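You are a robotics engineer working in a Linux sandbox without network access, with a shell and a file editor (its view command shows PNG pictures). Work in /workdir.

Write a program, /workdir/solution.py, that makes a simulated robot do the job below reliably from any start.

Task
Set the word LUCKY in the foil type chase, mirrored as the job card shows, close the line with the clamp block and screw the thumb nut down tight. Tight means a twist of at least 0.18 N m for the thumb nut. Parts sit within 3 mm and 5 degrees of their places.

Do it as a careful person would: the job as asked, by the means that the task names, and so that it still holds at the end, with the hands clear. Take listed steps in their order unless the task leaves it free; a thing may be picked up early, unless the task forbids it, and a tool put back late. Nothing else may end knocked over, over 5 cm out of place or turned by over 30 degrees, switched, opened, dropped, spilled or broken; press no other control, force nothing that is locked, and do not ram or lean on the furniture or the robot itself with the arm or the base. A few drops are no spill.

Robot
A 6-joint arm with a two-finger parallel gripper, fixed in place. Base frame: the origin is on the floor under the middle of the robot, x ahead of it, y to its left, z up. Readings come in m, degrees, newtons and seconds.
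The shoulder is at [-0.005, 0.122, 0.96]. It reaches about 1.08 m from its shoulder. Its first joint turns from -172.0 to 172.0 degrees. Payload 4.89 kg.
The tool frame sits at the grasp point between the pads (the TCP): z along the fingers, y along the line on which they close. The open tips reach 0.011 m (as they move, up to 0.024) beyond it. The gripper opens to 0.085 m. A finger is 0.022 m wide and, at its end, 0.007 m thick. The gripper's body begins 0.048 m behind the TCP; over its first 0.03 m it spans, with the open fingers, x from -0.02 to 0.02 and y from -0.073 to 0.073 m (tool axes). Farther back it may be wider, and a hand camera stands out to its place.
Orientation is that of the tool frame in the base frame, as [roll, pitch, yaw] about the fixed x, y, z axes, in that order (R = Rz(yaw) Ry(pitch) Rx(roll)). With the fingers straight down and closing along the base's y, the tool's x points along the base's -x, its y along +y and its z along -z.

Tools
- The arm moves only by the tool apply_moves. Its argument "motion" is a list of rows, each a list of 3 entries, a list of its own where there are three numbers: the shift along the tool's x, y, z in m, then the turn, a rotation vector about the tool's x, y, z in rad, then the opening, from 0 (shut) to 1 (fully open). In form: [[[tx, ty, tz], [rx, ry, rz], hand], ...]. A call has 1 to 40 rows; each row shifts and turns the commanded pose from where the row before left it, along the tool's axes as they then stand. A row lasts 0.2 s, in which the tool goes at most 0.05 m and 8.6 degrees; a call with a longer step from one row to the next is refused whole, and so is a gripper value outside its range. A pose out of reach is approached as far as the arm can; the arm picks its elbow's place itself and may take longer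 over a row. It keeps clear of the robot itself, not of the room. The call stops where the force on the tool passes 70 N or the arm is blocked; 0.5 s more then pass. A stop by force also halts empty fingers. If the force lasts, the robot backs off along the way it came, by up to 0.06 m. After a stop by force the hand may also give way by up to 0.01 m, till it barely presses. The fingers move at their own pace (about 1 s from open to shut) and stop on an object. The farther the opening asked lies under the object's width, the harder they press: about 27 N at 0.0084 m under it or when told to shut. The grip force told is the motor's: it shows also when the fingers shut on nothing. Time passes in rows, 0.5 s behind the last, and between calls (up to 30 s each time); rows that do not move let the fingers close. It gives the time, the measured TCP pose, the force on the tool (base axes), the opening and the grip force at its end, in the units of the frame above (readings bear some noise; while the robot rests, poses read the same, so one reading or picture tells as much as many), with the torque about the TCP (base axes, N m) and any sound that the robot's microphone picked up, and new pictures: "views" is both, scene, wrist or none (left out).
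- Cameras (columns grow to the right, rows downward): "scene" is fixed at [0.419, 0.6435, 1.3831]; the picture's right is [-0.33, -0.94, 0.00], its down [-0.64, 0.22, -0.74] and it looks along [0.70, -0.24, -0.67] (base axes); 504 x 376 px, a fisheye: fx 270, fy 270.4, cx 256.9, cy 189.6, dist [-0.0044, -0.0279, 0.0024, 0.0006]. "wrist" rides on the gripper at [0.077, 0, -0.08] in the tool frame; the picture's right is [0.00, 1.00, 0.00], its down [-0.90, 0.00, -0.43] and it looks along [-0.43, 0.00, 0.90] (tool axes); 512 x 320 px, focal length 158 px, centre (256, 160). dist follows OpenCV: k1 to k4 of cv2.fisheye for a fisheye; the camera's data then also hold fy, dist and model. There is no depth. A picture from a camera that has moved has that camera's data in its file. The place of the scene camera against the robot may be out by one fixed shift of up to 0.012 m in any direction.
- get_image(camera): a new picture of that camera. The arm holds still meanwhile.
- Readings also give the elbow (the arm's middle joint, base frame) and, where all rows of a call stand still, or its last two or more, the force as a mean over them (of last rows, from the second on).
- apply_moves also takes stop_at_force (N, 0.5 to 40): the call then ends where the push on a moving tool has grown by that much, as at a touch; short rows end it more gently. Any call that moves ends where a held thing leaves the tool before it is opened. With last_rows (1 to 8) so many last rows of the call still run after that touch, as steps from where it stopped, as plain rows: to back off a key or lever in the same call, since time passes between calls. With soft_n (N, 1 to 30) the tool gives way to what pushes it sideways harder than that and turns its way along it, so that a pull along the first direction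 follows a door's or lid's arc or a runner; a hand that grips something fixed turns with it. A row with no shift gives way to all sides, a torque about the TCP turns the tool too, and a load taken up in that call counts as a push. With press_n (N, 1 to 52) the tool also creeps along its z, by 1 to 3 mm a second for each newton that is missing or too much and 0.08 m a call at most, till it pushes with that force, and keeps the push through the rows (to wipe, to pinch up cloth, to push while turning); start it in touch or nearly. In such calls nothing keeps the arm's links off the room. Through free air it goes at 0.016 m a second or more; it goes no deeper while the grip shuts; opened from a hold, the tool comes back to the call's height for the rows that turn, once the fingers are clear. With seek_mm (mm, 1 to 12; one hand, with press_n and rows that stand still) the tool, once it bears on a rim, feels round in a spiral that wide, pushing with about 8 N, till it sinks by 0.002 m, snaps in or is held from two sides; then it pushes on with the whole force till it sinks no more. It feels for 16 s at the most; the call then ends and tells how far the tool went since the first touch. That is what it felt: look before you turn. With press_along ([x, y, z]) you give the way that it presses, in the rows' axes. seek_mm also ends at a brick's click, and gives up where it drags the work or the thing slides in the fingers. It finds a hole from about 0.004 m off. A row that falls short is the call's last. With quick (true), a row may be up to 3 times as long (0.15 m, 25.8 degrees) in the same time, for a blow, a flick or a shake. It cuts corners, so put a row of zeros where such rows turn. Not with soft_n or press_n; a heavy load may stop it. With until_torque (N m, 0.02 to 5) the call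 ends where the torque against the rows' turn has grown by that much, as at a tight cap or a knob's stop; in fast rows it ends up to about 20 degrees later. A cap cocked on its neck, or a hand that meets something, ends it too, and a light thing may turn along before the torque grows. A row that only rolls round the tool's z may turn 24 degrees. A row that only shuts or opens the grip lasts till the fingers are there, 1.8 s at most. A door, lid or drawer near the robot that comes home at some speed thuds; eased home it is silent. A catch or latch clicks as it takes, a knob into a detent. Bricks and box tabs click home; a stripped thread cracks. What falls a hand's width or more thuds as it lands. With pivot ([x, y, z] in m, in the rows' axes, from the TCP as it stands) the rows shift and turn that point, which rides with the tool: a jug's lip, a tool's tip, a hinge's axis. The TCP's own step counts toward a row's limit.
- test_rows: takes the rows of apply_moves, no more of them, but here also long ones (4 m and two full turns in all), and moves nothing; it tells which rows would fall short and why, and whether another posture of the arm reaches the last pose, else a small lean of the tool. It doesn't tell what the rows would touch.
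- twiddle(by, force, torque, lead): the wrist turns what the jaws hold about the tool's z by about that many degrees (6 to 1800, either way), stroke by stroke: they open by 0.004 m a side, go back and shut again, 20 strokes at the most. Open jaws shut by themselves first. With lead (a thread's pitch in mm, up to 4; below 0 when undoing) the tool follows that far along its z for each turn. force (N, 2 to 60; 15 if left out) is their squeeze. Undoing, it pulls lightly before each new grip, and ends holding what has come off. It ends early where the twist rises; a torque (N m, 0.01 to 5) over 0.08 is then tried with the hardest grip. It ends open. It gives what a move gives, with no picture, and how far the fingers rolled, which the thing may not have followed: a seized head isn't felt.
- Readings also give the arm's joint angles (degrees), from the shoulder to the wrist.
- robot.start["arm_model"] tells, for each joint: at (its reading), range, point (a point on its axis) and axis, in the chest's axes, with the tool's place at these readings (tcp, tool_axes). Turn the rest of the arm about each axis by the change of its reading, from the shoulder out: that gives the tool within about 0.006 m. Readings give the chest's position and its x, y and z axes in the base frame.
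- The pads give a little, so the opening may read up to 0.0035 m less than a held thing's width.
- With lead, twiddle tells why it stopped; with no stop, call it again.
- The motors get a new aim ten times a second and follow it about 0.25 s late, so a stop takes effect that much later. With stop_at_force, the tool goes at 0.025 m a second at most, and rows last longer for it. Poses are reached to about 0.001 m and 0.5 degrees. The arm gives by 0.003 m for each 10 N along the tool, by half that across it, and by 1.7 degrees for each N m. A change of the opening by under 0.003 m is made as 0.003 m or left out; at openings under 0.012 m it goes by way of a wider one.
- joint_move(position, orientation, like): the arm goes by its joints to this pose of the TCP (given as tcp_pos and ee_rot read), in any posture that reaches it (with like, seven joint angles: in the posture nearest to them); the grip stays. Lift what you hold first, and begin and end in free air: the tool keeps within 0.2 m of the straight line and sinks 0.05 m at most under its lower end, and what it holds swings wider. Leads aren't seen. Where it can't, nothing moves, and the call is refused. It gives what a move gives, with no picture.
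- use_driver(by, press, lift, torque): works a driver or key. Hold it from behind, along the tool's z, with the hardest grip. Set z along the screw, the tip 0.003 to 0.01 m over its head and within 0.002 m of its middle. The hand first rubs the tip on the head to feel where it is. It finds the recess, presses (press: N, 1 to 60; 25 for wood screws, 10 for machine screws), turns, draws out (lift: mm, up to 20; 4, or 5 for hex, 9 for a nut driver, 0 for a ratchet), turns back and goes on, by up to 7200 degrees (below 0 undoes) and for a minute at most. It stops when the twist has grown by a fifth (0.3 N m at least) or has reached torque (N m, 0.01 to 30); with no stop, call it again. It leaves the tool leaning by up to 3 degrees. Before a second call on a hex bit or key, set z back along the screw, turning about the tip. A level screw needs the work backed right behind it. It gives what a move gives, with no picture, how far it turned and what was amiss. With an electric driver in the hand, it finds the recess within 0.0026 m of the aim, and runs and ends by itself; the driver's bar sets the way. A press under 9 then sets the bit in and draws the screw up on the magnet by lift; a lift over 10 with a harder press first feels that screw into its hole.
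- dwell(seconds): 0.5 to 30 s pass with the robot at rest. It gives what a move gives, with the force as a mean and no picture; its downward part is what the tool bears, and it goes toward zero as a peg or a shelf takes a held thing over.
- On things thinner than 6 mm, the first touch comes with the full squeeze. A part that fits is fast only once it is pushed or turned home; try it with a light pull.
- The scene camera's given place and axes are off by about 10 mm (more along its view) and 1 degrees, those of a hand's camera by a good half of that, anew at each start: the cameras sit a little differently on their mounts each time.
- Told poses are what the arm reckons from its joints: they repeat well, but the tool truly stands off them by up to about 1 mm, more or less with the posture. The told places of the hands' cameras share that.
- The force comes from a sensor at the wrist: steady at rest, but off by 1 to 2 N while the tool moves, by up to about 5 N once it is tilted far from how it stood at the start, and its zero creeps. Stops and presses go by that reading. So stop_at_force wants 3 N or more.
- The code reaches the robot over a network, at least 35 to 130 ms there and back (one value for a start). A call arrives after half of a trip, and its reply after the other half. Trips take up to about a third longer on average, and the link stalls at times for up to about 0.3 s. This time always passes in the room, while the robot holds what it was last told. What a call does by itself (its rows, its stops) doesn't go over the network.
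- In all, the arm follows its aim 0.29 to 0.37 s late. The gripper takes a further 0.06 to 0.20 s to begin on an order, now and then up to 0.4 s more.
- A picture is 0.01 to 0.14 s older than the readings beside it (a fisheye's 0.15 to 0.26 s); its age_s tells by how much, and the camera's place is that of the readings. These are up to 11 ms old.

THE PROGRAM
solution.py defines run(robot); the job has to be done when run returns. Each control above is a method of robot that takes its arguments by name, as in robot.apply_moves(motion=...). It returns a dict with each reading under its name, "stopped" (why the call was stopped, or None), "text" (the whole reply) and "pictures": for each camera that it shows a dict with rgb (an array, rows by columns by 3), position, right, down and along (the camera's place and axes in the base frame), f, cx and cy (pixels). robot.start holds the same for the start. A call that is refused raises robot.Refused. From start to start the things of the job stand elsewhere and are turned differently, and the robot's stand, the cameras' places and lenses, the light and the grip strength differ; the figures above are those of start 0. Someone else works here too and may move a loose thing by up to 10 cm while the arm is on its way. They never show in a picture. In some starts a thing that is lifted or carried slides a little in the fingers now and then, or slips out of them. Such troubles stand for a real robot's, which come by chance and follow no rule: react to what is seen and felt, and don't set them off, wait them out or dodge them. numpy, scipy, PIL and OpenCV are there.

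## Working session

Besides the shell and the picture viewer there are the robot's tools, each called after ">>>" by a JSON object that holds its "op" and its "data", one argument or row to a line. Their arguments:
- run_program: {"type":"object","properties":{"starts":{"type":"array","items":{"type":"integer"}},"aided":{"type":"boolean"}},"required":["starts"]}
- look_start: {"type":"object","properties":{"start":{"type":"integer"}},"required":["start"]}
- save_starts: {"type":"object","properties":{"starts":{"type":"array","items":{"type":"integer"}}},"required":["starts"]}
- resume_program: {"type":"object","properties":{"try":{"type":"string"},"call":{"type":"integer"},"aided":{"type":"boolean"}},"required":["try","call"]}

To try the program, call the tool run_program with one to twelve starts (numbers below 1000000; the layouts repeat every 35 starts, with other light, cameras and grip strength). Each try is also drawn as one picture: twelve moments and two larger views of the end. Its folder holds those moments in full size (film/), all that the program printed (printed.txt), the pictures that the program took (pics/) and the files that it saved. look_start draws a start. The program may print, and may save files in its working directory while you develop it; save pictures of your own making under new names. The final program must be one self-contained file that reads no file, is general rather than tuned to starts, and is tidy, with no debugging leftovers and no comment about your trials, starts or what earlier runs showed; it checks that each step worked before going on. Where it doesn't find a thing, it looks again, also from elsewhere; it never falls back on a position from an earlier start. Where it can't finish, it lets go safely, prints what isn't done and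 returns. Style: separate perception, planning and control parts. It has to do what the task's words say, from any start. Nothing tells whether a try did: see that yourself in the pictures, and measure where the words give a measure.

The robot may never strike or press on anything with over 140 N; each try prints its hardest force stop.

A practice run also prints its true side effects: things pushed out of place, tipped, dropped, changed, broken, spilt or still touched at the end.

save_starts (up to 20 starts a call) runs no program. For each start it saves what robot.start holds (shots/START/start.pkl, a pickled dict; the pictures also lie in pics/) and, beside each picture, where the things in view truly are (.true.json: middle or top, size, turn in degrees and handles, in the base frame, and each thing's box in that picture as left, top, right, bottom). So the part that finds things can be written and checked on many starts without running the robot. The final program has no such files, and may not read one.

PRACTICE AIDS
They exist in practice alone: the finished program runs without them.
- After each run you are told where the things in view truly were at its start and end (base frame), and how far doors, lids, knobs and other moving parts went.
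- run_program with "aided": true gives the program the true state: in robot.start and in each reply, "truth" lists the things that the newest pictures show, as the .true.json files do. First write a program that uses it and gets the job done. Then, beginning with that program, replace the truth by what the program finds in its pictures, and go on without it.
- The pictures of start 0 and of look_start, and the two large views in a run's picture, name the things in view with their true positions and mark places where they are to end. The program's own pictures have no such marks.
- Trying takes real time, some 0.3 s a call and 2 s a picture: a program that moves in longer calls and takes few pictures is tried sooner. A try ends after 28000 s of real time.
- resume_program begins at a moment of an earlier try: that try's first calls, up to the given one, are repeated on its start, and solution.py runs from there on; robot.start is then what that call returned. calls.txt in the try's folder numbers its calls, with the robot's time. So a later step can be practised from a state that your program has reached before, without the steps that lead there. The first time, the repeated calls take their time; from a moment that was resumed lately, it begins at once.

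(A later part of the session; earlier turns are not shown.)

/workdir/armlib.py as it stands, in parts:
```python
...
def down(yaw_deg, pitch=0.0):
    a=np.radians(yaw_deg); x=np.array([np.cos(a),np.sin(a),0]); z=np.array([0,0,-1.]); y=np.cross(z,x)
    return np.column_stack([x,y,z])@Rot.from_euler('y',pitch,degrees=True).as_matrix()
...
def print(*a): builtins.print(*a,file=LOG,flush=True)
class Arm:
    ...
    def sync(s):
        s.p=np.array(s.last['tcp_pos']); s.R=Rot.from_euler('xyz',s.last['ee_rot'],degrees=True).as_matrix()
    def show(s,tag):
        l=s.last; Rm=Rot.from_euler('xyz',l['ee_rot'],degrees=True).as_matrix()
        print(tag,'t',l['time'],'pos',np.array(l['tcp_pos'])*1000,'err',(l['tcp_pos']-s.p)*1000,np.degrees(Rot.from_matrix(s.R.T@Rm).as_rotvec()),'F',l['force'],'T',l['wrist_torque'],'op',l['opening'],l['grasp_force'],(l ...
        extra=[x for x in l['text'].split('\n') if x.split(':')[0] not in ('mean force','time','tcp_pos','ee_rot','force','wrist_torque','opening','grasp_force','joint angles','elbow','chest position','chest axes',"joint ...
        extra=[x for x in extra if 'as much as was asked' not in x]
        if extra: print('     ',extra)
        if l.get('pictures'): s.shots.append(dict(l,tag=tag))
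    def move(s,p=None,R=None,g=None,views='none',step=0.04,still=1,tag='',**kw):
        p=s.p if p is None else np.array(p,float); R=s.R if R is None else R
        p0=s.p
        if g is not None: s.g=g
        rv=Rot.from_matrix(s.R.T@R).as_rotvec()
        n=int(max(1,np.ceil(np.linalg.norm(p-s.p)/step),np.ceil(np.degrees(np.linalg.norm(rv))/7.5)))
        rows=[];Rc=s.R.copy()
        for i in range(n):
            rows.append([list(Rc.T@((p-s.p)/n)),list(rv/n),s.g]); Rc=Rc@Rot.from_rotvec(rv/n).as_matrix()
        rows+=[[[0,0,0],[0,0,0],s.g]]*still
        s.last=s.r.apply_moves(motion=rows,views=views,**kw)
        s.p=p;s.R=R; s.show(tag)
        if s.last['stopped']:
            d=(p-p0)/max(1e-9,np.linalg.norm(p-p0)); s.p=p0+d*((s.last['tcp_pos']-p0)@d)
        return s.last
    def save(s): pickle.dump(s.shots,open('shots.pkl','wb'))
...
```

>>> {"op": "run_program", "data": {
  "starts": [1]
}}

```text
start 1: the program ran to its end; ended at 145 s after 88 calls; force stops 0; side effects: chase clamp is still touched; picture: runs/006_start1/film.png
truly, at the start (base frame, m): letter y type middle [0.847, 0.144, 0.872], turned -129.0 degrees; letter k type middle [0.967, 0.192, 0.872], turned -129.0 degrees; letter c type middle [0.917, 0.232, 0.872], turned -129.0 degrees; letter u type middle [0.797, 0.184, 0.872], turned -129.0 degrees; letter l type middle [0.897, 0.104, 0.872], turned -129.0 degrees; clamp block middle [0.552, -0.245, 0.859], turned -152.0 degrees; thumb nut middle [0.585, -0.092, 0.858], turned -138.0 degrees; job card middle [0.719, -0.13, 0.875], turned -136.0 degrees; gift box middle [0.792, -0.297, 0.878], turned -135.0 degrees; type chase middle [0.693, 0.021, 0.87], turned -135.0 degrees; gift box lid middle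 [0.693, -0.396, 0.86], turned -135.0 degrees; star bow middle [0.912, -0.092, 0.862], turned 45.0 degrees
truly, at the end (base frame, m): letter y type middle [0.745, 0.069, 0.878], turned -133.0 degrees; letter c type middle [0.719, 0.041, 0.878], turned -133.0 degrees; clamp block middle [0.661, -0.009, 0.9], turned -135.0 degrees; thumb nut middle [0.585, -0.092, 0.858], turned -138.0 degrees; type chase middle [0.696, 0.017, 0.87], turned -133.0 degrees; job card middle [0.719, -0.13, 0.875], turned -136.0 degrees; star bow middle [0.912, -0.092, 0.862], turned 45.0 degrees; type board middle [0.882, 0.188, 0.855], turned -129.0 degrees; gift box middle [0.792, -0.297, 0.878], turned -135.0 degrees; star bow middle [0.976, -0.156, 0.862], turned 45.0 degrees; letter v type middle [0.867, 0.272, 0.872], turned -129.0 degrees; gift box lid middle [0.693, -0.396, 0.86], turned -135.0 degrees; jewel case lid middle [1.061, -0.029, 0.889], turned to -0.0 degrees (shut 0.0, open 98.0); jewel case middle [1.061, -0.029, 0.864], turned -135.0 degrees
truly, parts that move: jewel case lid turns from 0 (shut) to 98 (open) degrees: -0 at the start, -0 to -0 on the way, -0 at the end; ring case lid turns from 0 (shut) to 98 (open) degrees: -0 at the start, -0 to -0 on the way, -0 at the end; ribbon winder reel table turns from 0 (shut) to 360 (open) degrees: 0 at the start, 0 to 0 on the way, 0 at the end
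```

```bash
cd /workdir; cat $(ls -d runs/*_start1 | tail -1)/log.txt | grep -v -e '^down' -e '^carry' -e '^up' -e '^hoverpic' -e '^above' -e '^lift' -e '^leave'| sed 's/T \[.*\] op/op/'
```

```text
close t 7.0 pos [844.6 143.4 896.5] err [-0.26  0.87  0.3 ] [-0.  -0.2 -0. ] F [0.0, -0.3, 0.6] op 0.0252 31.5 
hover t 11.0 pos [737.4  67.  916. ] err [-0.06  0.44 -0.2 ] [-0.   0.1  0.1] F [-0.8, 0.6, -1.1] op 0.0252 31.3 
  fix t 12.1 pos [737.3  67.  916.1] err [-0.22  0.88 -0.1 ] [-0.   0.1  0.1] F [-0.9, 0.2, -1.0] op 0.0252 31.7 
  fix t 13.3 pos [737.1  66.2 915.8] err [-0.59  0.51 -0.4 ] [-0.   0.1  0.1] F [-1.0, 0.4, -1.1] op 0.0252 32.2 
  fix t 14.4 pos [738.3  65.9 916.5] err [ 0.25 -0.15  0.3 ] [-0.   0.1  0.1] F [-0.6, 0.4, -1.4] op 0.0252 31.8 
insert t 18.2 pos [738.   65.8 902.4] err [-0.05 -0.25  4.2 ] [-0.   0.1  0.1] F [0.1, -0.2, 0.6] op 0.0252 32.2 stopped in row 10: the force on the tool changed by as much 
wall+ t 21.0 pos [737.8  66.5 904.6] err [ 2.58 -2.38  0.2 ] [-0.   0.1  0.1] F [0.4, -0.9, -0.2] op 0.0252 31.5 stopped in row 5: the force on the tool changed by as much a
   y -0.2828427124746141
wall- t 23.1 pos [738.3  65.8 904.1] err [-2.58  2.58 -0.3 ] [-0.   0.1  0.1] F [-0.7, 0.4, -0.7] op 0.0252 32.0 stopped in row 7: the force on the tool changed by as much a
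   y -1.1313708498984327
 t 24.2 pos [738.3  65.9 903.8] err [ 0.25 -0.15  0.4 ] [-0.   0.1  0.1] F [-0.2, -0.2, -0.5] op 0.0252 31.7 
slide t 26.7 pos [741.9  69.3 903.6] err [-2.51 -3.11  0.2 ] [-0.1  0.4  0.1] F [-1.1, -0.7, -1.1] op 0.0252 31.3 stopped in row 9: the force on the tool changed by as much a
   x -82.57428201558686 expected -82.5
open t 28.4 pos [741.9  69.3 903.7] err [ 0.3 -0.3  0.3] [-0.1  0.4  0.1] F [-0.6, -0.7, -0.6] op 0.0356 0.0 
      ['out of reach, approached as far as the arm can: row 7 (row 7: joint 3 at its end (1 is at the shoulder); short by 0.026 m and 1.0 degrees)']
close t 35.7 pos [941.5 178.8 897.2] err [-23.04 -11.35   1.  ] [ 0.  -0.3  0.5] F [-0.5, -1.1, 0.9] op 0.0 25.8 
hover t 40.5 pos [697.9  42.  915.3] err [-24.01  -9.01  -0.9 ] [-0.1 -0.2  0.3] F [-0.8, -0.5, -0.1] op 0.0 25.5 
  fix t 41.6 pos [721.9  50.2 915.3] err [-24.01  -9.81  -0.9 ] [-0.2 -0.2  0.3] F [-0.3, -0.1, -0.7] op 0.0 25.7 
  fix t 42.8 pos [721.9  51.  915.4] err [-24.02  -9.82  -0.8 ] [-0.1 -0.2  0.3] F [-0.3, -0.4, -1.0] op 0.0 26.0 
insert t 46.6 pos [722.1  51.2 897.5] err [-23.82  -9.62  -0.7 ] [-0.1 -0.2  0.3] F [-0.4, -0.7, 0.2] op 0.0 25.9 
slide t 50.7 pos [726.9  55.9 899. ] err [-25.38 -11.28  -0.2 ] [-0.1 -0.2  0.3] F [-0.7, -0.9, -0.8] op 0.0 25.9 stopped in row 10: the force on the tool changed by as much 
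   x -62.49244942988891 expected -60.50000000000001
open t 52.5 pos [726.9  55.9 898.6] err [-7.05  7.05 -0.6 ] [-0.1 -0.2  0.3] F [-0.3, -0.2, -0.7] op 0.036 0.0 
close t 59.8 pos [908.7 234.8 897.2] err [-5.21  5.43  1.  ] [ 0.1 -0.1  0.5] F [0.1, -0.1, 0.8] op 0.0252 31.2 
hover t 64.7 pos [700.   43.9 915.1] err [-7.06  7.74 -1.1 ] [ 0.2 -0.4  0.3] F [0.3, -0.1, -0.7] op 0.0252 31.9 
  fix t 65.8 pos [707.1  36.  915.7] err [-7.01  7.59 -0.5 ] [ 0.2 -0.4  0.3] F [-0.4, -0.3, -1.2] op 0.0252 32.0 
insert t 69.5 pos [706.8  35.8 903.4] err [-7.31  7.39  5.2 ] [ 0.2 -0.4  0.3] F [0.1, -0.2, 0.5] op 0.0252 31.9 stopped in row 10: the force on the tool changed by as much 
slide t 73.3 pos [713.8  41.9 904.7] err [-6.68  7.12  0.3 ] [ 0.2 -0.4  0.3] F [0.2, -0.5, -1.4] op 0.0252 32.2 
   x -43.32985565973347 expected -39.50000000000001
open t 74.9 pos [713.8  41.9 904.7] err [-6.68  7.12  0.3 ] [ 0.2 -0.4  0.3] F [0.3, -0.3, -0.5] op 0.0364 0.1 
close t 83.2 pos [788.9 188.8 897.4] err [-5.33  7.04  1.2 ] [ 0.  -0.4  0.4] F [-0.1, 0.0, 2.2] op 0.0252 32.0 
      ['stopped in row 2: the held thing left the tool; the commanded pose is now the measured one']
hover t 87.4 pos [686.6  30.4 915.1] err [-7.02  7.68 -1.1 ] [-0.1 -0.2  0.2] F [-0.1, -0.1, 0.4] op 0.0 25.5 
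  fix t 88.6 pos [693.3  22.7 914.3] err [-7.34  7.66 -1.9 ] [-0.1 -0.2  0.2] F [-0.2, -0.3, -0.1] op 0.0 25.9 
insert t 92.5 pos [693.6  22.8 897.2] err [-7.04  7.76 -1.  ] [ 0.  -0.2  0.2] F [0.1, -0.7, 0.0] op 0.0 26.1 
slide t 96.3 pos [699.3  29.3 898.3] err [-7.71  7.89 -0.9 ] [-0.1 -0.2  0.2] F [-0.3, -0.9, -0.4] op 0.0 26.5 
   x -24.167261889578057 expected -20.500000000000007
open t 98.1 pos [700.   29.  898.6] err [-7.01  7.59 -0.6 ] [ 0.  -0.1  0.2] F [-0.3, -0.3, 1.0] op 0.036 0.4 
close t 104.8 pos [886.5 106.9 896.3] err [-6.78  6.31  0.1 ] [ 0.3 -0.3  0.3] F [-0.2, -0.8, 0.3] op 0.0252 31.8 
hover t 109.2 pos [671.7  16.8 914.9] err [-7.78  8.22 -1.3 ] [ 0.  -0.5  0.3] F [0.1, -0.3, -1.2] op 0.0252 31.6 
  fix t 110.4 pos [679.9   8.  914.9] err [-7.36  7.64 -1.3 ] [ 0.  -0.5  0.3] F [-0.3, -0.1, -1.1] op 0.0252 31.7 
  fix t 111.5 pos [679.3   9.1 914.6] err [-7.54  8.16 -1.6 ] [ 0.  -0.5  0.3] F [-0.3, -0.5, -1.3] op 0.0252 31.4 
  fix t 112.6 pos [680.1   7.9 914.3] err [-6.92  7.48 -1.9 ] [ 0.  -0.5  0.3] F [0.2, -0.1, -1.4] op 0.0252 31.7 
insert t 116.3 pos [680.3   8.1 902.5] err [-6.72  7.68  4.3 ] [ 0.  -0.5  0.3] F [0.0, -0.5, -0.2] op 0.0252 31.5 stopped in row 10: the force on the tool changed by as much 
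wall+ t 119.0 pos [679.7   8.8 904.2] err [-4.49  5.55 -0.3 ] [ 0.  -0.5  0.3] F [0.7, -1.2, -0.9] op 0.0252 31.7 stopped in row 5: the force on the tool changed by as much a
   y 2.0100597773291174e-14
wall- t 120.8 pos [680.4   7.8 904.6] err [-9.45 10.21  0.1 ] [-0.1 -0.5  0.3] F [-0.5, 0.4, -1.1] op 0.0252 31.8 stopped in row 6: the force on the tool changed by as much a
   y -1.2020815280171346
 t 122.0 pos [683.9   4.5 903.8] err [-3.12  4.08  0.3 ] [-1.   -0.6  -0.21] F [-10.1, 10.6, 2.3] op 0.0252 32.0 
slide t 123.5 pos [685.4   5.2 903.3] err [-7.98 -1.58 -0.2 ] [-0.9 -0.2 -0. ] F [0.9, -1.3, -1.4] op 0.0252 31.6 stopped in row 5: the force on the tool changed by as much a
   x 2.7027957955107675 expected -0.5000000000000073
open t 124.9 pos [685.4   5.3 903.4] err [-3.2  3.3 -0.1] [-0.9 -0.2 -0. ] F [0.2, -0.9, -0.3] op 0.0364 0.0 
 t 127.4 pos [686.1   4.1 973.3] err [-2.5  2.1 -0.2] [-0.9 -0.2 -0. ] F [0.1, -0.4, -0.2] op 0.0364 0.0 
close t 134.2 pos [ 547.  -242.   883.1] err [-3.8  3.4 -2.5] [-0.9  0.2  0. ] F [0.1, -0.7, 1.2] op 0.0252 31.5 
hover t 139.0 pos [656.1  -9.5 930. ] err [-2.52  2.78 -0.6 ] [-1.  -0.   0.2] F [-0.3, -0.6, -2.2] op 0.0252 31.8 
  fix t 140.2 pos [657.7 -13.  929.7] err [-3.44  2.06 -0.9 ] [-1.   0.1  0.2] F [-0.3, 0.0, -2.4] op 0.0252 31.3 
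  fix t 141.3 pos [659.1 -12.1 930. ] err [-2.96  2.24 -0.6 ] [-1.   0.1  0.2] F [-0.4, -0.2, -2.5] op 0.0252 31.1 
  fix t 142.4 pos [659.1 -12.1 930. ] err [-2.48  2.42 -0.6 ] [-1.   0.1  0.2] F [-0.4, -0.3, -2.6] op 0.0252 31.9 
insert t 145.4 pos [658.4 -12.2 924. ] err [-3.18  2.32 26.4 ] [-1.   0.1  0.2] F [0.1, -0.7, -0.4] op 0.0252 31.6 stopped in row 6: the force on the tool changed by as much a
```

```bash
cd /workdir; cat armlib.py > solution.py; cat >> solution.py <<'EOF'
def run(robot):
    a=Arm(robot); R=down(225); P=np.array([0.72,0.05,0.98])
    a.move(P,R,tag='go')
    print(robot.test_rows(motion=[[list(R.T@np.array([0.1,0,0])),[0,0,0],1]]))
    print(robot.test_rows(motion=[[list(R.T@np.array([0.25,0.14,-0.05])),[0,0,0],1]]))
    print(robot.test_rows(motion=[[[0,0,0],[0,0,-2.8],1]]))
    print(robot.test_rows(motion=[[[0,0,0],[0,0,2.8],1]]))
    rng=np.random.default_rng(0)
    def err():
        l=a.last; Rm=Rot.from_euler('xyz',l['ee_rot'],degrees=True).as_matrix()
        return np.r_[(l['tcp_pos']-a.p)*1000,np.degrees(Rot.from_matrix(a.R.T@Rm).as_rotvec())]
    for name,d,step in (('z 12mm 1row',0.012,0.04),('z 12 step2',0.012,0.002),('z 3',0.003,0.04),('z 30',0.03,0.01),('z 6 step1',0.006,0.001)):
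        E=[]
        for i in range(10):
            Q=P+rng.uniform(-0.02,0.02,3)
            a.move(Q,R); a.move(Q-[0,0,d],step=step); E.append(err())
        print('##',name,np.mean(E,0),np.std(E,0),np.abs(E).max(0))
    E=[]
    for i in range(8):
        a.move(a.p-[0,0,0.0012]); print('##',err(),a.last['joint angles'])
EOF
```

```text
(no output)
```

>>> {"op": "run_program", "data": {
  "starts": [1]
}}

```text
start 1: the program ran to its end; ended at 158 s after 113 calls; force stops 0; side effects: none; picture: runs/007_start1/film.png
truly, at the start (base frame, m): letter y type middle [0.847, 0.144, 0.872], turned -129.0 degrees; letter k type middle [0.967, 0.192, 0.872], turned -129.0 degrees; letter c type middle [0.917, 0.232, 0.872], turned -129.0 degrees; letter u type middle [0.797, 0.184, 0.872], turned -129.0 degrees; letter l type middle [0.897, 0.104, 0.872], turned -129.0 degrees; clamp block middle [0.552, -0.245, 0.859], turned -152.0 degrees; thumb nut middle [0.585, -0.092, 0.858], turned -138.0 degrees; job card middle [0.719, -0.13, 0.875], turned -136.0 degrees; gift box middle [0.792, -0.297, 0.878], turned -135.0 degrees; type chase middle [0.693, 0.021, 0.87], turned -135.0 degrees; gift box lid middle [0.693, -0.396, 0.86], turned -135.0 degrees; star bow middle [0.912, -0.092, 0.862], turned 45.0 degrees
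truly, at the end (base frame, m): letter y type middle [0.847, 0.144, 0.872], turned -129.0 degrees; letter k type middle [0.967, 0.192, 0.872], turned -129.0 degrees; letter c type middle [0.917, 0.232, 0.872], turned -129.0 degrees; letter u type middle [0.797, 0.184, 0.872], turned -129.0 degrees; letter l type middle [0.897, 0.104, 0.872], turned -129.0 degrees; clamp block middle [0.552, -0.245, 0.859], turned -152.0 degrees; thumb nut middle [0.585, -0.092, 0.858], turned -138.0 degrees; type chase middle [0.693, 0.021, 0.87], turned -135.0 degrees; job card middle [0.719, -0.13, 0.875], turned -136.0 degrees; type board middle [0.882, 0.188, 0.855], turned -129.0 degrees; letter t type middle [0.932, 0.148, 0.872], turned -129.0 degrees; star bow middle [0.912, -0.092, 0.862], turned 45.0 degrees; letter v type middle [0.867, 0.272, 0.872], turned -129.0 degrees; star bow middle [0.976, -0.156, 0.862], turned 45.0 degrees; jewel case lid middle [1.061, -0.029, 0.889], turned to -0.0 degrees (shut 0.0, open 98.0); jewel case middle [1.061, -0.029, 0.864], turned -135.0 degrees
truly, parts that move: jewel case lid turns from 0 (shut) to 98 (open) degrees: -0 at the start, -0 to -0 on the way, -0 at the end
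```

```bash
cd /workdir; cat $(ls -d runs/*_start1 | tail -1)/log.txt | grep -v -e '^ t ' | cut -c1-700
```

```text
go t 2.5 pos [720.   51.  979.8] err [ 0.   1.  -0.2] [-0.1 -0.   0.2] F [-0.1, -0.1, -0.6] T [0.0, -0.02, 0.0] op 0.0853 0.0 
{'stopped': None, 'text': 'every row is in reach', 'every row is in reach': '', 'pictures': {}}
{'stopped': None, 'text': 'would fall short: row 1 (row 1: joint 3 at its end (1 is at the shoulder); short by 0.033 m and 0.0 degrees; no clear posture reaches the last pose from here; it does with the tool turned by [21.0, -21.0, 0.0] degrees about the base axes)', 'would fall short': 'row 1 (row 1: joint 3 at its end (1 is at the shoulder); short by 0.033 m and 0.0 degrees; no clear posture reaches the last pose from here; it does with the tool turned by [21.0, -21.0, 0.0] degrees about the base axes)', 'pictures': {}}
{'stopped': None, 'text': 'would fall short: row 1 (row 1: joint 6 at its end (1 is at the shoulder); short by 0.002 m and 37.0 degrees; another posture of the arm reaches the last pose)', 'would fall short': 'row 1 (row 1: joint 6 at its end (1 is at the shoulder); short by 0.002 m and 37.0 degrees; another posture of the arm reaches the last pose)', 'pictures': {}}
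{'stopped': None, 'text': 'every row is in reach', 'every row is in reach': '', 'pictures': {}}
## z 12mm 1row [-0.27  0.29  0.01 -0.1  -0.1   0.2 ] [0.24 0.2  0.26 0.   0.   0.  ] [0.77 0.56 0.49 0.1  0.1  0.2 ]
## z 12 step2 [-0.19  0.35  0.4  -0.1  -0.1   0.2 ] [0.32 0.31 0.42 0.   0.   0.  ] [0.81 0.89 1.06 0.1  0.1  0.2 ]
## z 3 [-0.41  0.52  0.95 -0.06 -0.02 -0.12] [0.26 0.25 0.3  0.05 0.04 0.16] [0.69 0.9  1.62 0.1  0.1  0.2 ]
## z 30 [-0.37  0.39  0.96 -0.06  0.   -0.2 ] [0.24 0.17 0.22 0.05 0.   0.  ] [0.63 0.65 1.16 0.1  0.   0.2 ]
## z 6 step1 [-0.31  0.64 -0.56 -0.03  0.   -0.2 ] [0.27 0.23 0.93 0.05 0.   0.  ] [0.59 1.08 1.82 0.1  0.   0.2 ]
## [-0.51  0.98 -2.09 -0.    0.   -0.2 ] [-7.4, 26.0, 0.0, 81.2, 107.2, 90.0, -52.7]
## [-0.21  0.88 -2.09 -0.    0.   -0.2 ] [-7.4, 26.1, 0.0, 81.3, 107.3, 90.0, -52.7]
## [-0.31  0.88 -1.69 -0.    0.   -0.2 ] [-7.4, 26.1, 0.0, 81.4, 107.5, 90.0, -52.7]
## [-0.51  0.88 -2.29 -0.1   0.   -0.2 ] [-7.4, 26.2, 0.0, 81.5, 107.7, 90.0, -52.7]
## [-0.61  1.08 -1.99 -0.1   0.   -0.2 ] [-7.4, 26.2, 0.0, 81.6, 107.8, 90.0, -52.7]
## [-0.41  0.98 -1.79 -0.1   0.   -0.2 ] [-7.4, 26.2, 0.0, 81.7, 108.0, 90.0, -52.7]
## [-0.51  0.88 -1.79 -0.1   0.   -0.2 ] [-7.4, 26.3, 0.0, 81.8, 108.1, 90.0, -52.7]
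## [-0.21  0.68 -2.19 -0.    0.   -0.2 ] [-7.4, 26.4, 0.0, 82.0, 108.3, 90.0, -52.7]
```

```bash
cd /workdir; cat $(ls -d runs/*_start1 | tail -1)/log.txt | grep -e '^ t ' | sed 's/ F .*//' | sed -n '1,8p;36,46p;76,100p' | sed 's/pos.*err//'
```

```text
 t 4.0  [ 0.12  0.41 -0.04] [-0.1 -0.1  0.2]
 t 5.2  [-0.38  0.41  0.26] [-0.1 -0.1  0.2]
 t 6.5  [-0.16  0.27 -0.11] [-0.1 -0.1  0.2]
 t 7.7  [-0.06  0.27  0.29] [-0.1 -0.1  0.2]
 t 8.8  [-0.57  0.42  0.16] [-0.2 -0.1  0.2]
 t 10.0  [-0.77  0.22  0.06] [-0.1 -0.1  0.2]
 t 11.1  [-0.5   0.47 -0.11] [-0.1 -0.1  0.2]
 t 12.2  [-0.3   0.17  0.19] [-0.1 -0.1  0.2]
 t 54.4  [-0.27  0.14  1.06] [-0.1 -0.1  0.2]
 t 55.9  [-0.64  0.69  0.99] [-0.1 -0.1  0.2]
 t 58.2  [0.16 0.89 0.89] [-0.1 -0.1  0.2]
 t 59.3  [-0.55  0.47  0.62] [-0.1 -0.1  0.2]
 t 61.6  [-0.65  0.57  0.32] [-0.1 -0.1  0.2]
 t 62.8  [-0.08  0.56  1.37] [-0.1 -0.1  0.2]
 t 63.9  [-0.08  0.26  1.07] [-0.1 -0.1  0.2]
 t 65.1  [-0.01  0.25  0.52] [-0.1 -0.1  0.2]
 t 66.2  [-0.21  0.15  1.62] [-0.1 -0.1  0.2]
 t 67.3  [-0.88  0.62  0.7 ] [-0.   0.  -0.2]
 t 68.5  [0.12 0.22 0.9 ] [-0.   0.  -0.2]
 t 107.9  [-0.63  0.33  1.16] [-0.   0.  -0.2]
 t 109.2  [-0.42  0.09  0.64] [-0.1  0.  -0.2]
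 t 111.0  [-0.62  0.19  1.04] [-0.1  0.  -0.2]
 t 112.1  [-0.14  0.45  1.23] [-0.   0.  -0.2]
 t 113.8  [0.06 0.55 1.13] [-0.1  0.  -0.2]
 t 115.2  [-0.57  0.69  1.16] [-0.1  0.  -0.2]
 t 117.5  [-0.57  0.69  1.06] [-0.   0.  -0.2]
 t 118.6  [-0.69  0.55  1.13] [-0.1  0.  -0.2]
 t 121.0  [-0.59  0.55  0.23] [-0.   0.  -0.2]
 t 122.1  [-0.92  0.47  0.42] [-0.1  0.  -0.2]
 t 124.4  [0.18 0.37 0.22] [-0.   0.  -0.2]
 t 125.5  [-0.33  0.96  0.04] [-0.   0.  -0.3]
 t 127.9  [-0.33  0.86 -0.06] [-0.1  0.  -0.2]
 t 129.0  [-0.59  1.08 -0.64] [-0.1  0.  -0.2]
 t 131.3  [-0.59  1.08 -0.34] [-0.1  0.  -0.2]
 t 132.5  [-0.42  0.58 -0.46] [-0.   0.  -0.2]
 t 134.8  [ 0.08  0.68 -0.46] [-0.   0.  -0.2]
 t 135.9  [-0.16  0.42 -1.1 ] [-0.1  0.  -0.2]
 t 138.3  [-0.56  0.72 -1.  ] [-0.1  0.  -0.2]
 t 139.4  [-0.56  0.67 -0.82] [-0.   0.  -0.2]
 t 141.8  [-0.06  0.37 -1.62] [-0.   0.  -0.2]
 t 142.9  [-0.66  0.6  -1.42] [-0.   0.  -0.2]
 t 145.2  [-0.36  0.3  -1.82] [-0.   0.  -0.2]
 t 146.6  [-0.81  0.88 -1.59] [-0.1  0.  -0.2]
 t 148.9  [-0.31  0.78 -1.79] [-0.   0.  -0.2]
```

```bash
cd /workdir; python3 - <<'EOF'
s=open('armlib.py').read()
old=s[s.index("        rows=[];Rc=s.R.copy()"):s.index("        rows+=")]
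new='''        rows=[];Rc=s.R.copy();pc=s.p.copy()
        for i in range(1,n+1):
            t=np.round(Rc.T@(p0+(p-p0)*i/n-pc),4); r=np.round(Rot.from_matrix(Rc.T@s.R@Rot.from_rotvec(rv*i/n).as_matrix()).as_rotvec(),3)
            rows.append([list(t),list(r),s.g]); pc=pc+Rc@t; Rc=Rc@Rot.from_rotvec(r).as_matrix()
'''
s=s.replace(old,new).replace("s.p=p;s.R=R; s.show(tag)","s.p=pc;s.R=Rc; s.show(tag)")
s=s.replace("        if s.last['stopped']:\n","        if 'measured one' in s.last['text'] or 'out of reach' in s.last['text']: s.sync()\n        elif s.last['stopped']:\n")
s+='''    def call(s,name,tag='',**kw):
        s.last=getattr(s.r,name)(**kw); s.show(tag); s.sync(); return s.last
'''
open('armlib.py','w').write(s)
EOF
cat armlib.py > solution.py; cat >> solution.py <<'EOF'
def run(robot):
    a=Arm(robot); off=np.array([-0.0012,-0.0003,0])
    C=np.array([0.6915,0.0206,0.8497]); cy=225; Rc=down(cy); ex=Rc[:,0]; ey=Rc[:,1]; C=C-ey*0.0006
    T=dict(y=([0.847,0.144],.022),k=([0.967,0.192],.021),c=([0.917,0.232],.019),u=([0.797,0.184],.020),l=([0.897,0.104],.017))
    x=-0.0825
    for n,(p,w) in T.items():
        lean=-18 if n=='k' else 0
        R=down(231,lean); o=0.0125-w/2; depth=0.0108-0.011*abs(np.sin(np.radians(lean)))
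        P=np.array([*p,0.8827-depth])+off+down(231)[:,0]*o-R[:,2]*0.0239
        a.move(P+[0,0,0.03],R,g=0.045/0.085,views='wrist',tag='above '+n)
        a.move(P,R,tag='down',step=0.01)
        a.move(g=0,views='wrist',tag='close')
        a.move(P+[0,0,0.03],views='wrist',tag='lift')
        R2=down(cy,lean)
        Q=C+ex*(x+w/2+o+0.005); Q[2]=0.8887-depth; Q=Q-R2[:,2]*0.0239
        a.move(Q+[0,0,0.03],R2,tag='carry')
        a.move(Q+[0,0,0.014],R2,tag='hover',views='wrist')
        a.move(a.p-[0,0,0.018],step=0.002,stop_at_force=5,still=0,tag='insert')
        a.move(a.p+[0,0,0.001],tag='up')
        a.move(a.p-ex*0.009,step=0.001,stop_at_force=4,still=0,tag='slide'); print('   x',((a.last['tcp_pos']+R2[:,2]*0.0239-C)@ex-o-w/2)*1000,'expected',x*1000)
        a.move(g=0.036/0.085,tag='open')
        a.move(a.p+[0,0,0.04],views='wrist',tag='leave')
        x+=w
    R=down(207.5); P=np.array([0.5508,-0.2454,0.8687-0.007+0.0239])
    a.move(a.p+[0,0,0.03]); a.move(P+[0,0,0.08],R,g=0.045/0.085,views='wrist',tag='above block')
    a.move(P,R,tag='down',step=0.01); a.move(g=0,views='wrist',tag='close'); a.move(P+[0,0,0.08],views='wrist',tag='lift')
    Q=C+ex*0.0465; Q[2]=P[2]+0.016
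    a.move(Q+[0,0,0.06],Rc,tag='carry'); a.move(Q+[0,0,0.029],Rc,tag='hover',views='wrist')
    a.move(a.p-[0,0,0.033],step=0.002,stop_at_force=5,still=0,tag='insert',views='wrist')
    a.save()
EOF
```

```text
(no output)
```

>>> {"op": "run_program", "data": {
  "starts": [1]
}}

```text
start 1: the program ran to its end; ended at 116 s after 63 calls; force stops 0; side effects: chase clamp is still touched; picture: runs/008_start1/film.png
truly, at the start (base frame, m): letter y type middle [0.847, 0.144, 0.872], turned -129.0 degrees; letter k type middle [0.967, 0.192, 0.872], turned -129.0 degrees; letter c type middle [0.917, 0.232, 0.872], turned -129.0 degrees; letter u type middle [0.797, 0.184, 0.872], turned -129.0 degrees; letter l type middle [0.897, 0.104, 0.872], turned -129.0 degrees; clamp block middle [0.552, -0.245, 0.859], turned -152.0 degrees; thumb nut middle [0.585, -0.092, 0.858], turned -138.0 degrees; job card middle [0.719, -0.13, 0.875], turned -136.0 degrees; gift box middle [0.792, -0.297, 0.878], turned -135.0 degrees; type chase middle [0.693, 0.021, 0.87], turned -135.0 degrees; gift box lid middle [0.693, -0.396, 0.86], turned -135.0 degrees; star bow middle [0.912, -0.092, 0.862], turned 45.0 degrees
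truly, at the end (base frame, m): letter y type middle [0.743, 0.071, 0.878], turned -135.0 degrees; letter k type middle [0.728, 0.056, 0.878], turned -135.0 degrees; letter u type middle [0.704, 0.031, 0.878], turned -135.0 degrees; letter l type middle [0.69, 0.018, 0.878], turned -135.0 degrees; clamp block middle [0.66, -0.012, 0.876], turned -135.0 degrees; thumb nut middle [0.585, -0.092, 0.858], turned -138.0 degrees; type chase middle [0.693, 0.021, 0.87], turned -135.0 degrees; job card middle [0.719, -0.13, 0.875], turned -136.0 degrees; star bow middle [0.912, -0.092, 0.862], turned 45.0 degrees; type board middle [0.882, 0.188, 0.855], turned -129.0 degrees; gift box middle [0.792, -0.297, 0.878], turned -135.0 degrees; star bow middle [0.976, -0.156, 0.862], turned 45.0 degrees; letter v type middle [0.867, 0.272, 0.872], turned -129.0 degrees; gift box lid middle [0.693, -0.396, 0.86], turned -135.0 degrees; jewel case lid middle [1.061, -0.029, 0.889], turned to -0.0 degrees (shut 0.0, open 98.0); jewel case middle [1.061, -0.029, 0.864], turned -135.0 degrees
truly, parts that move: jewel case lid turns from 0 (shut) to 98 (open) degrees: -0 at the start, -0 to -0 on the way, -0 at the end; ring case lid turns from 0 (shut) to 98 (open) degrees: -0 at the start, -0 to -0 on the way, -0 at the end; ribbon winder reel table turns from 0 (shut) to 360 (open) degrees: 0 at the start, 0 to 0 on the way, 0 at the end
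```

```bash
cd /workdir; cat $(ls -d runs/*_start1 | tail -1)/log.txt | grep -v -e '^down' -e '^carry' -e '^up' -e '^open' -e '^above' -e '^leave'| sed 's/T \[.*\] op/op/; s/: the force on.*//'
```

```text
close t 7.2 pos [844.3 143.1 896. ] err [-0.58  0.55  0.2 ] [-0.1  -0.1   0.01] F [0.1, -0.1, 0.2] op 0.0252 31.5 
lift t 8.3 pos [844.4 143.2 925.7] err [-0.48  0.65 -0.1 ] [-0.1  -0.1   0.01] F [-0.4, 0.0, -1.7] op 0.0252 31.2 
hover t 11.2 pos [737.6  66.9 916.2] err [-0.29  0.71  0.4 ] [-0.2   0.   -0.11] F [-0.2, 0.3, -1.1] op 0.0252 32.1 
insert t 13.9 pos [738.   66.6 902.1] err [0.11 0.41 4.3 ] [-0.2   0.   -0.11] F [0.1, -0.2, 0.6] op 0.0252 31.8 stopped in row 10
slide t 17.2 pos [740.9  69.5 903. ] err [-3.35 -3.05 -0.1 ] [-0.2   0.1  -0.11] F [-0.1, -0.9, -0.8] op 0.0252 32.3 stopped in row 8
   x -82.00859659063767 expected -82.5
close t 26.1 pos [959.8 184.9 897.8] err [-0.1   0.51 -0.18] [0.07 0.21 0.  ] F [-0.3, -0.4, -0.7] op 0.0252 31.4 
lift t 27.3 pos [959.8 184.8 927.6] err [-0.09  0.4  -0.45] [-0.03  0.21  0.  ] F [-0.8, 0.0, -2.0] op 0.0252 31.9 
hover t 30.9 pos [716.9  45.6 918. ] err [-0.25  0.26 -0.01] [-0.04 -0.09 -0.12] F [-0.6, -0.3, -1.4] op 0.0252 31.9 
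insert t 33.4 pos [716.8  45.6 906.3] err [-0.32  0.29  6.29] [-0.04 -0.19 -0.12] F [0.0, 0.0, -0.2] op 0.0252 31.7 stopped in row 10
slide t 36.9 pos [720.8  48.7 907.3] err [-2.73 -3.02 -0.04] [-0.14 -0.09 -0.12] F [-0.7, -0.4, -1.8] op 0.0252 31.6 stopped in row 9
   x -60.47343540566909 expected -60.50000000000001
close t 45.4 pos [913.  229.8 896. ] err [-0.85  0.45  0.21] [0.07 0.1  0.18] F [0.0, -0.6, 0.2] op 0.0252 31.8 
lift t 46.7 pos [913.4 229.8 925.5] err [-0.52  0.5  -0.29] [0.07 0.1  0.18] F [-0.6, -0.7, -0.5] op 0.0 14.4 stopped in row 2: the held thing left the tool; the commande
      ['stopped in row 2: the held thing left the tool; the commanded pose is now the measured one']
hover t 50.3 pos [707.5  35.7 916. ] err [ 0.01 -0.01  0.23] [ 0.01 -0.08 -0.09] F [0.4, 0.1, -0.3] op 0.0 23.6 
insert t 53.1 pos [707.3  36.1 898.3] err [-0.19  0.38  0.53] [ 0.01 -0.08 -0.09] F [0.2, 0.3, 0.0] op 0.0 24.2 
slide t 57.3 pos [712.8  40.6 898.9] err [-1.05 -1.49  0.13] [ 0.01 -0.08 -0.09] F [-0.3, -0.5, -0.2] op 0.0 22.1 stopped in row 10
   x -41.703510063004444 expected -39.50000000000001
close t 66.0 pos [794.5 182.4 896.4] err [0.21 0.63 0.57] [-0.19  0.02 -0.13] F [0.5, -0.2, 0.1] op 0.0252 32.1 
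lift t 67.1 pos [794.2 182.1 925.6] err [-0.08  0.34 -0.23] [-0.29  0.02 -0.13] F [-0.1, -0.7, -1.3] op 0.0252 31.5 
hover t 70.2 pos [694.2  22.3 915.7] err [ 0.17 -0.03 -0.06] [ 0.01  0.02 -0.19] F [0.4, -0.2, -0.8] op 0.0252 32.0 
insert t 73.0 pos [694.1  22.1 902.4] err [ 0.06 -0.23  4.64] [ 0.01  0.02 -0.09] F [0.5, -0.5, 0.8] op 0.0252 31.7 stopped in row 10
slide t 76.8 pos [699.5  28.5 903.3] err [-0.9  -0.19 -0.1 ] [ 0.01  0.02 -0.19] F [-0.3, -0.4, -1.4] op 0.0252 31.4 
   x -23.742997820866147 expected -20.500000000000007
close t 85.3 pos [892.9 101.  895.4] err [-0.35  0.42 -0.35] [-0.19  0.22 -0.13] F [0.0, 0.0, 0.8] op 0.0252 32.1 
lift t 86.5 pos [893.  100.9 925.9] err [-0.25  0.33  0.15] [-0.09  0.12 -0.13] F [0.2, 0.3, -1.4] op 0.0252 31.6 
hover t 89.7 pos [680.2   8.7 916.1] err [0.31 0.52 0.31] [-0.19 -0.08 -0.19] F [0.0, -0.3, -1.3] op 0.0252 31.5 
insert t 92.6 pos [680.5   8.6 901.4] err [0.61 0.41 3.61] [-0.19 -0.08 -0.19] F [0.4, -0.4, -0.1] op 0.0252 31.8 stopped in row 10
slide t 96.4 pos [686.5  14.5 902.7] err [ 0.25 -0.05  0.3 ] [-0.19  0.02 -0.19] F [-0.3, -0.6, -1.0] op 0.0252 32.1 
   x -4.6511147288293575 expected -0.5000000000000073
 t 100.2 pos [686.1  14.7 972.3] err [-0.14  0.18 -0.1 ] [-0.19 -0.08 -0.19] F [0.1, -0.1, -0.1] op 0.0364 0.0 
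close t 106.8 pos [ 550.8 -245.   885.8] err [-0.    0.44  0.21] [ 0.11 -0.08 -0.12] F [0.0, 0.2, -0.2] op 0.0252 31.3 
lift t 108.4 pos [ 550.8 -244.8  965.9] err [0.06 0.58 0.31] [ 0.11  0.02 -0.12] F [0.0, -0.4, -2.9] op 0.0252 31.9 
hover t 111.8 pos [659.7 -12.2 930.5] err [ 0.63  0.52 -0.09] [-0.09  0.02  0.01] F [0.0, -0.4, -1.9] op 0.0252 32.0 
insert t 116.0 pos [659.  -12.5 902. ] err [-0.08  0.21  4.41] [-0.09  0.12  0.01] F [-0.1, 0.3, -2.0] op 0.0252 32.4 stopped in row 17
```

```bash
cd /workdir; cat > show.py <<'EOF'
import pickle,sys,cv2,numpy as np
sh=pickle.load(open(sys.argv[1]+'/shots.pkl','rb'))
if len(sys.argv)==2: print([(i,s['tag']) for i,s in enumerate(sh)]); sys.exit()
ims=[]
for i in map(int,sys.argv[2:]):
    im=cv2.resize(sh[i]['pictures']['wrist']['rgb'][40:320,106:406],None,fx=1.6,fy=1.6,interpolation=cv2.INTER_CUBIC); cv2.putText(im,f"{i} {sh[i]['tag']}",(5,20),0,0.6,(0,0,255),2); ims.append(im)
while len(ims)%4: ims.append(ims[0]*0)
cv2.imwrite('tmp/m.png',np.vstack([np.hstack(ims[i:i+4]) for i in range(0,len(ims),4)])[:,:,::-1])
EOF
python3 show.py runs/008_start1; python3 show.py runs/008_start1 0 2 3 8 12 23 24 25 26 27 28 29
```

```text
[(0, 'above y'), (1, 'close'), (2, 'lift'), (3, 'hover'), (4, 'leave'), (5, 'above k'), (6, 'close'), (7, 'lift'), (8, 'hover'), (9, 'leave'), (10, 'above c'), (11, 'close'), (12, 'lift'), (13, 'hover'), (14, 'leave'), (15, 'above u'), (16, 'close'), (17, 'lift'), (18, 'hover'), (19, 'leave'), (20, 'above l'), (21, 'close'), (22, 'lift'), (23, 'hover'), (24, 'leave'), (25, 'above block'), (26, 'close'), (27, 'lift'), (28, 'hover'), (29, 'insert')]
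```

View /workdir/tmp/m.png

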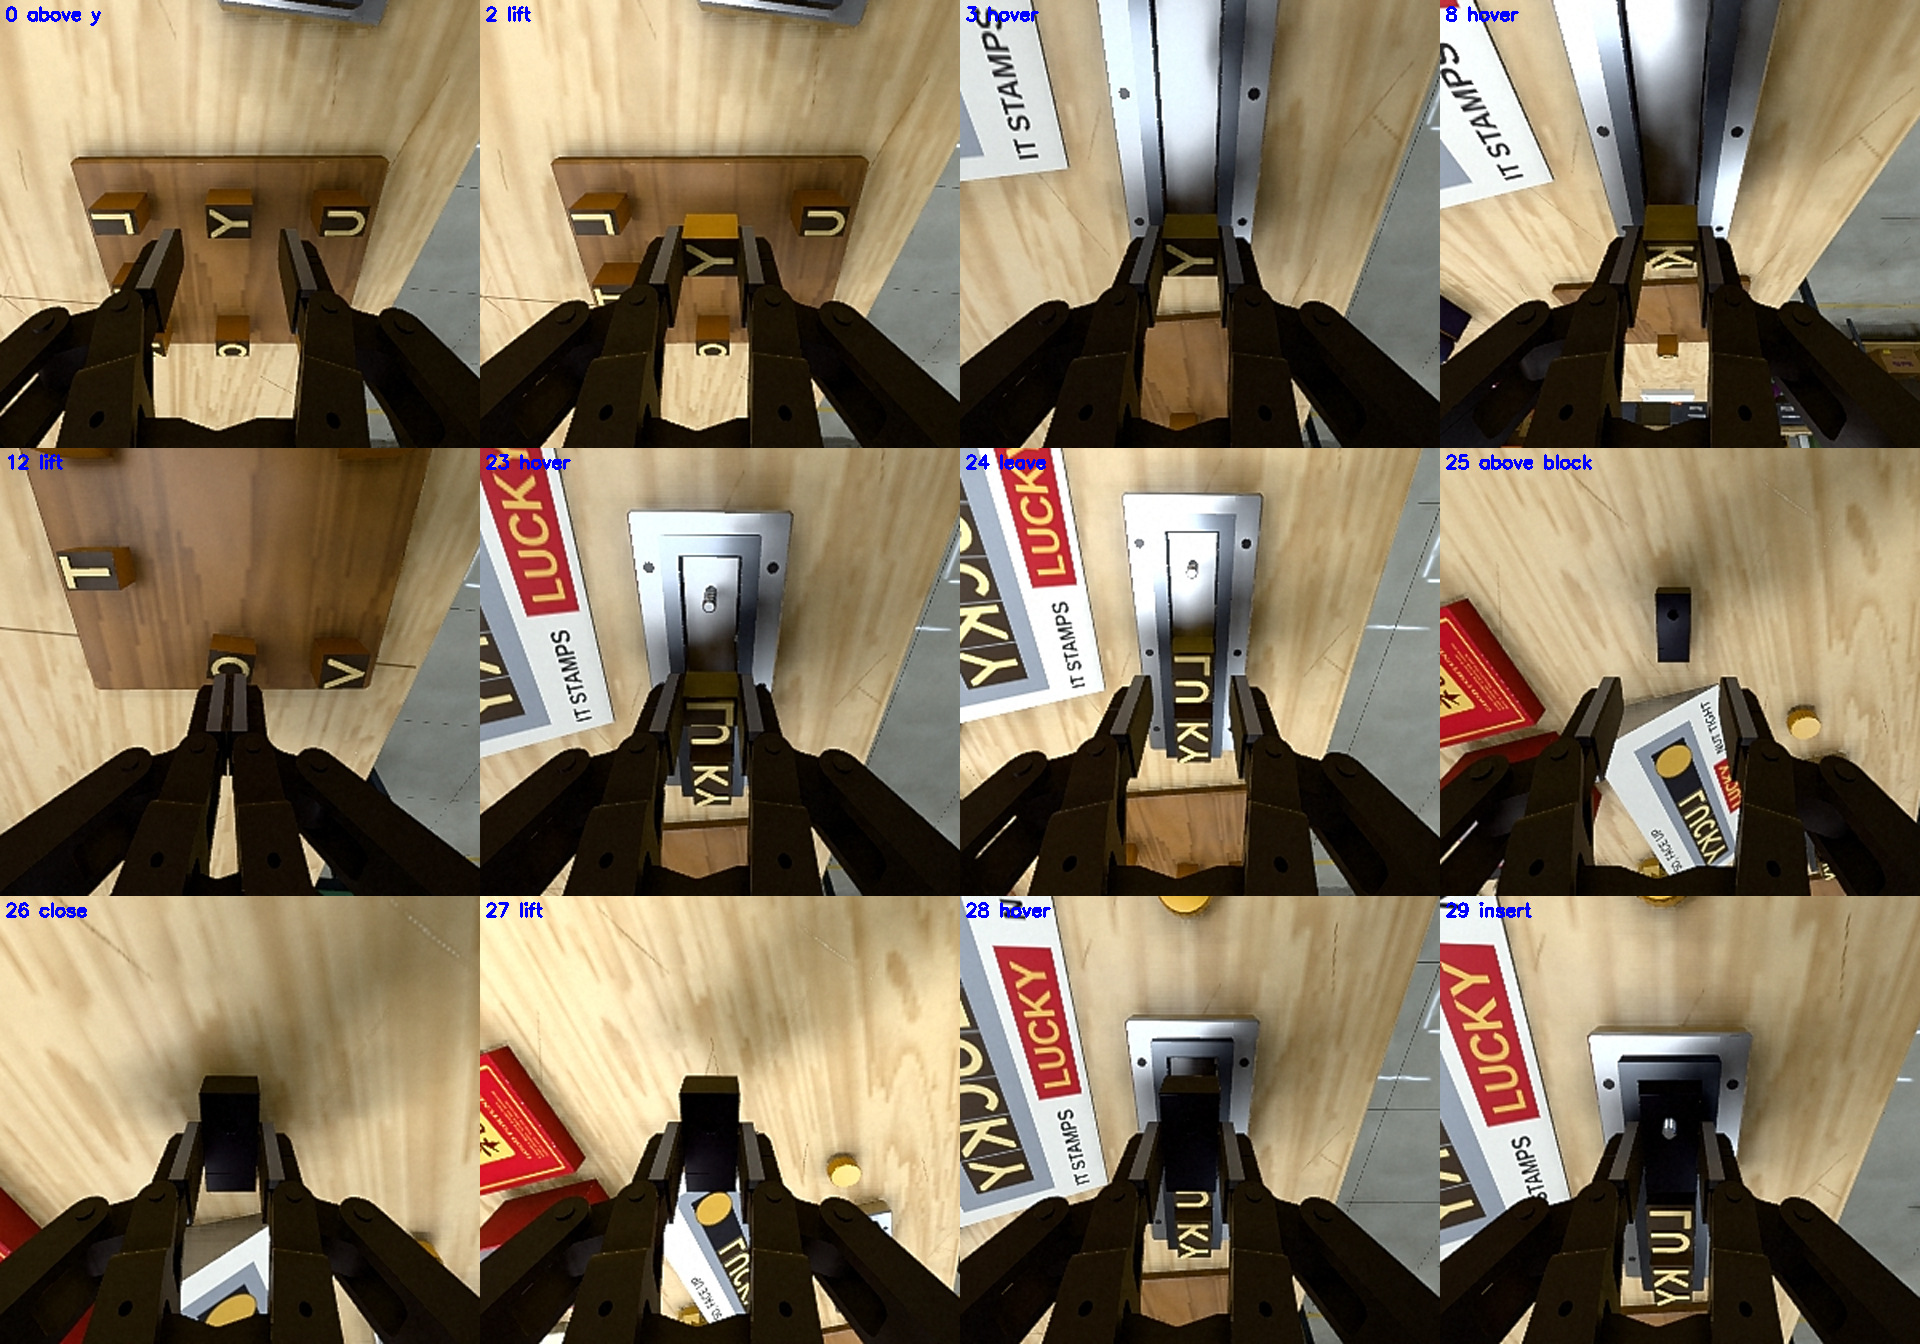

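```bash
cd /workdir; cat armlib.py > solution.py; cat >> solution.py <<'EOF'
def run(robot):
    a=Arm(robot); a.g=0
    C=np.array([0.6915,0.0206,0.8497]); cy=225; Rc=down(cy); ex=Rc[:,0]; ey=Rc[:,1]; C=C-ey*0.0006
    a.move(g=0.04/0.085,tag='open'); a.move(a.p+[0,0,0.05],Rc,views='wrist',tag='leave')
    P=np.array([0.5831,-0.0918,0.8657-0.011+0.0235])
    a.move(P+[0,0,0.07],Rc,g=0.05/0.085,views='wrist',tag='above nut')
    a.move(P,step=0.01,tag='down'); a.move(g=0,views='wrist',tag='close'); a.move(P+[0,0,0.055],views='wrist',tag='lift')
    Q=C+ex*0.0585; Q[2]=P[2]+0.041
    a.move(Q+[0,0,0.015],tag='carry'); a.move(Q+[0,0,0.005],tag='hover',views='wrist')
    a.move(a.p-[0,0,0.012],step=0.001,stop_at_force=5,still=0,tag='insert',views='wrist'); print('nut bottom',(a.last['tcp_pos'][2]-P[2])*1000)
    a.call('apply_moves',motion=[[[0,0,0],[0,0,0],0]]*5,press_n=8,seek_mm=3,tag='seek'); print('nut bottom',(a.last['tcp_pos'][2]-P[2])*1000)
    for i in range(4):
        a.call('twiddle',by=720,force=15,torque=0.3,lead=1.0,tag='twiddle'); print('nut bottom',(a.last['tcp_pos'][2]-P[2])*1000, a.last['joint angles'])
        print(a.last.keys())
        a.call('get_image',camera='wrist',tag='img') if 0 else None
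    a.g=0.05/0.085
    a.move(tag='open'); a.move(a.p+[0,0,0.05],views='wrist',tag='leave')
    print(robot.get_image(camera='wrist').keys())
    a.save()
EOF
```

```text
(no output)
```

>>> {"op": "resume_program", "data": {
  "try": "runs/008_start1",
  "call": 63
}}

```text
start 1: the program ran to its end; ended at 162 s after 17 calls; force stops 0; side effects: none; picture: runs/009_start1/film.png
truly, at the start (base frame, m): letter y type middle [0.847, 0.144, 0.872], turned -129.0 degrees; letter k type middle [0.967, 0.192, 0.872], turned -129.0 degrees; letter c type middle [0.917, 0.232, 0.872], turned -129.0 degrees; letter u type middle [0.797, 0.184, 0.872], turned -129.0 degrees; letter l type middle [0.897, 0.104, 0.872], turned -129.0 degrees; clamp block middle [0.552, -0.245, 0.859], turned -152.0 degrees; thumb nut middle [0.585, -0.092, 0.858], turned -138.0 degrees; job card middle [0.719, -0.13, 0.875], turned -136.0 degrees; gift box middle [0.792, -0.297, 0.878], turned -135.0 degrees; type chase middle [0.693, 0.021, 0.87], turned -135.0 degrees; gift box lid middle [0.693, -0.396, 0.86], turned -135.0 degrees; star bow middle [0.912, -0.092, 0.862], turned 45.0 degrees
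truly, at the end (base frame, m): letter y type middle [0.743, 0.072, 0.878], turned -135.0 degrees; letter k type middle [0.728, 0.056, 0.878], turned -135.0 degrees; letter c type middle [0.914, 0.23, 0.872], turned -137.0 degrees; letter u type middle [0.704, 0.032, 0.878], turned -135.0 degrees; letter l type middle [0.69, 0.018, 0.878], turned -135.0 degrees; clamp block middle [0.66, -0.012, 0.875], turned -135.0 degrees; thumb nut middle [0.56, -0.028, 0.858], turned -140.0 degrees; type chase middle [0.693, 0.021, 0.87], turned -135.0 degrees; job card middle [0.719, -0.13, 0.875], turned -136.0 degrees; star bow middle [0.912, -0.092, 0.862], turned 45.0 degrees; gift box middle [0.792, -0.297, 0.878], turned -135.0 degrees; type board middle [0.882, 0.188, 0.855], turned -129.0 degrees; letter t type middle [0.932, 0.148, 0.872], turned -129.0 degrees; star bow middle [0.976, -0.156, 0.862], turned 45.0 degrees; letter v type middle [0.867, 0.272, 0.872], turned -129.0 degrees; gift box lid middle [0.693, -0.396, 0.86], turned -135.0 degrees
truly, parts that move: jewel case lid turns from 0 (shut) to 98 (open) degrees: -0 at the start, -0 to -0 on the way, -0 at the end; ribbon winder reel table turns from 0 (shut) to 360 (open) degrees: 0 at the start, 0 to 0 on the way, 0 at the end
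```

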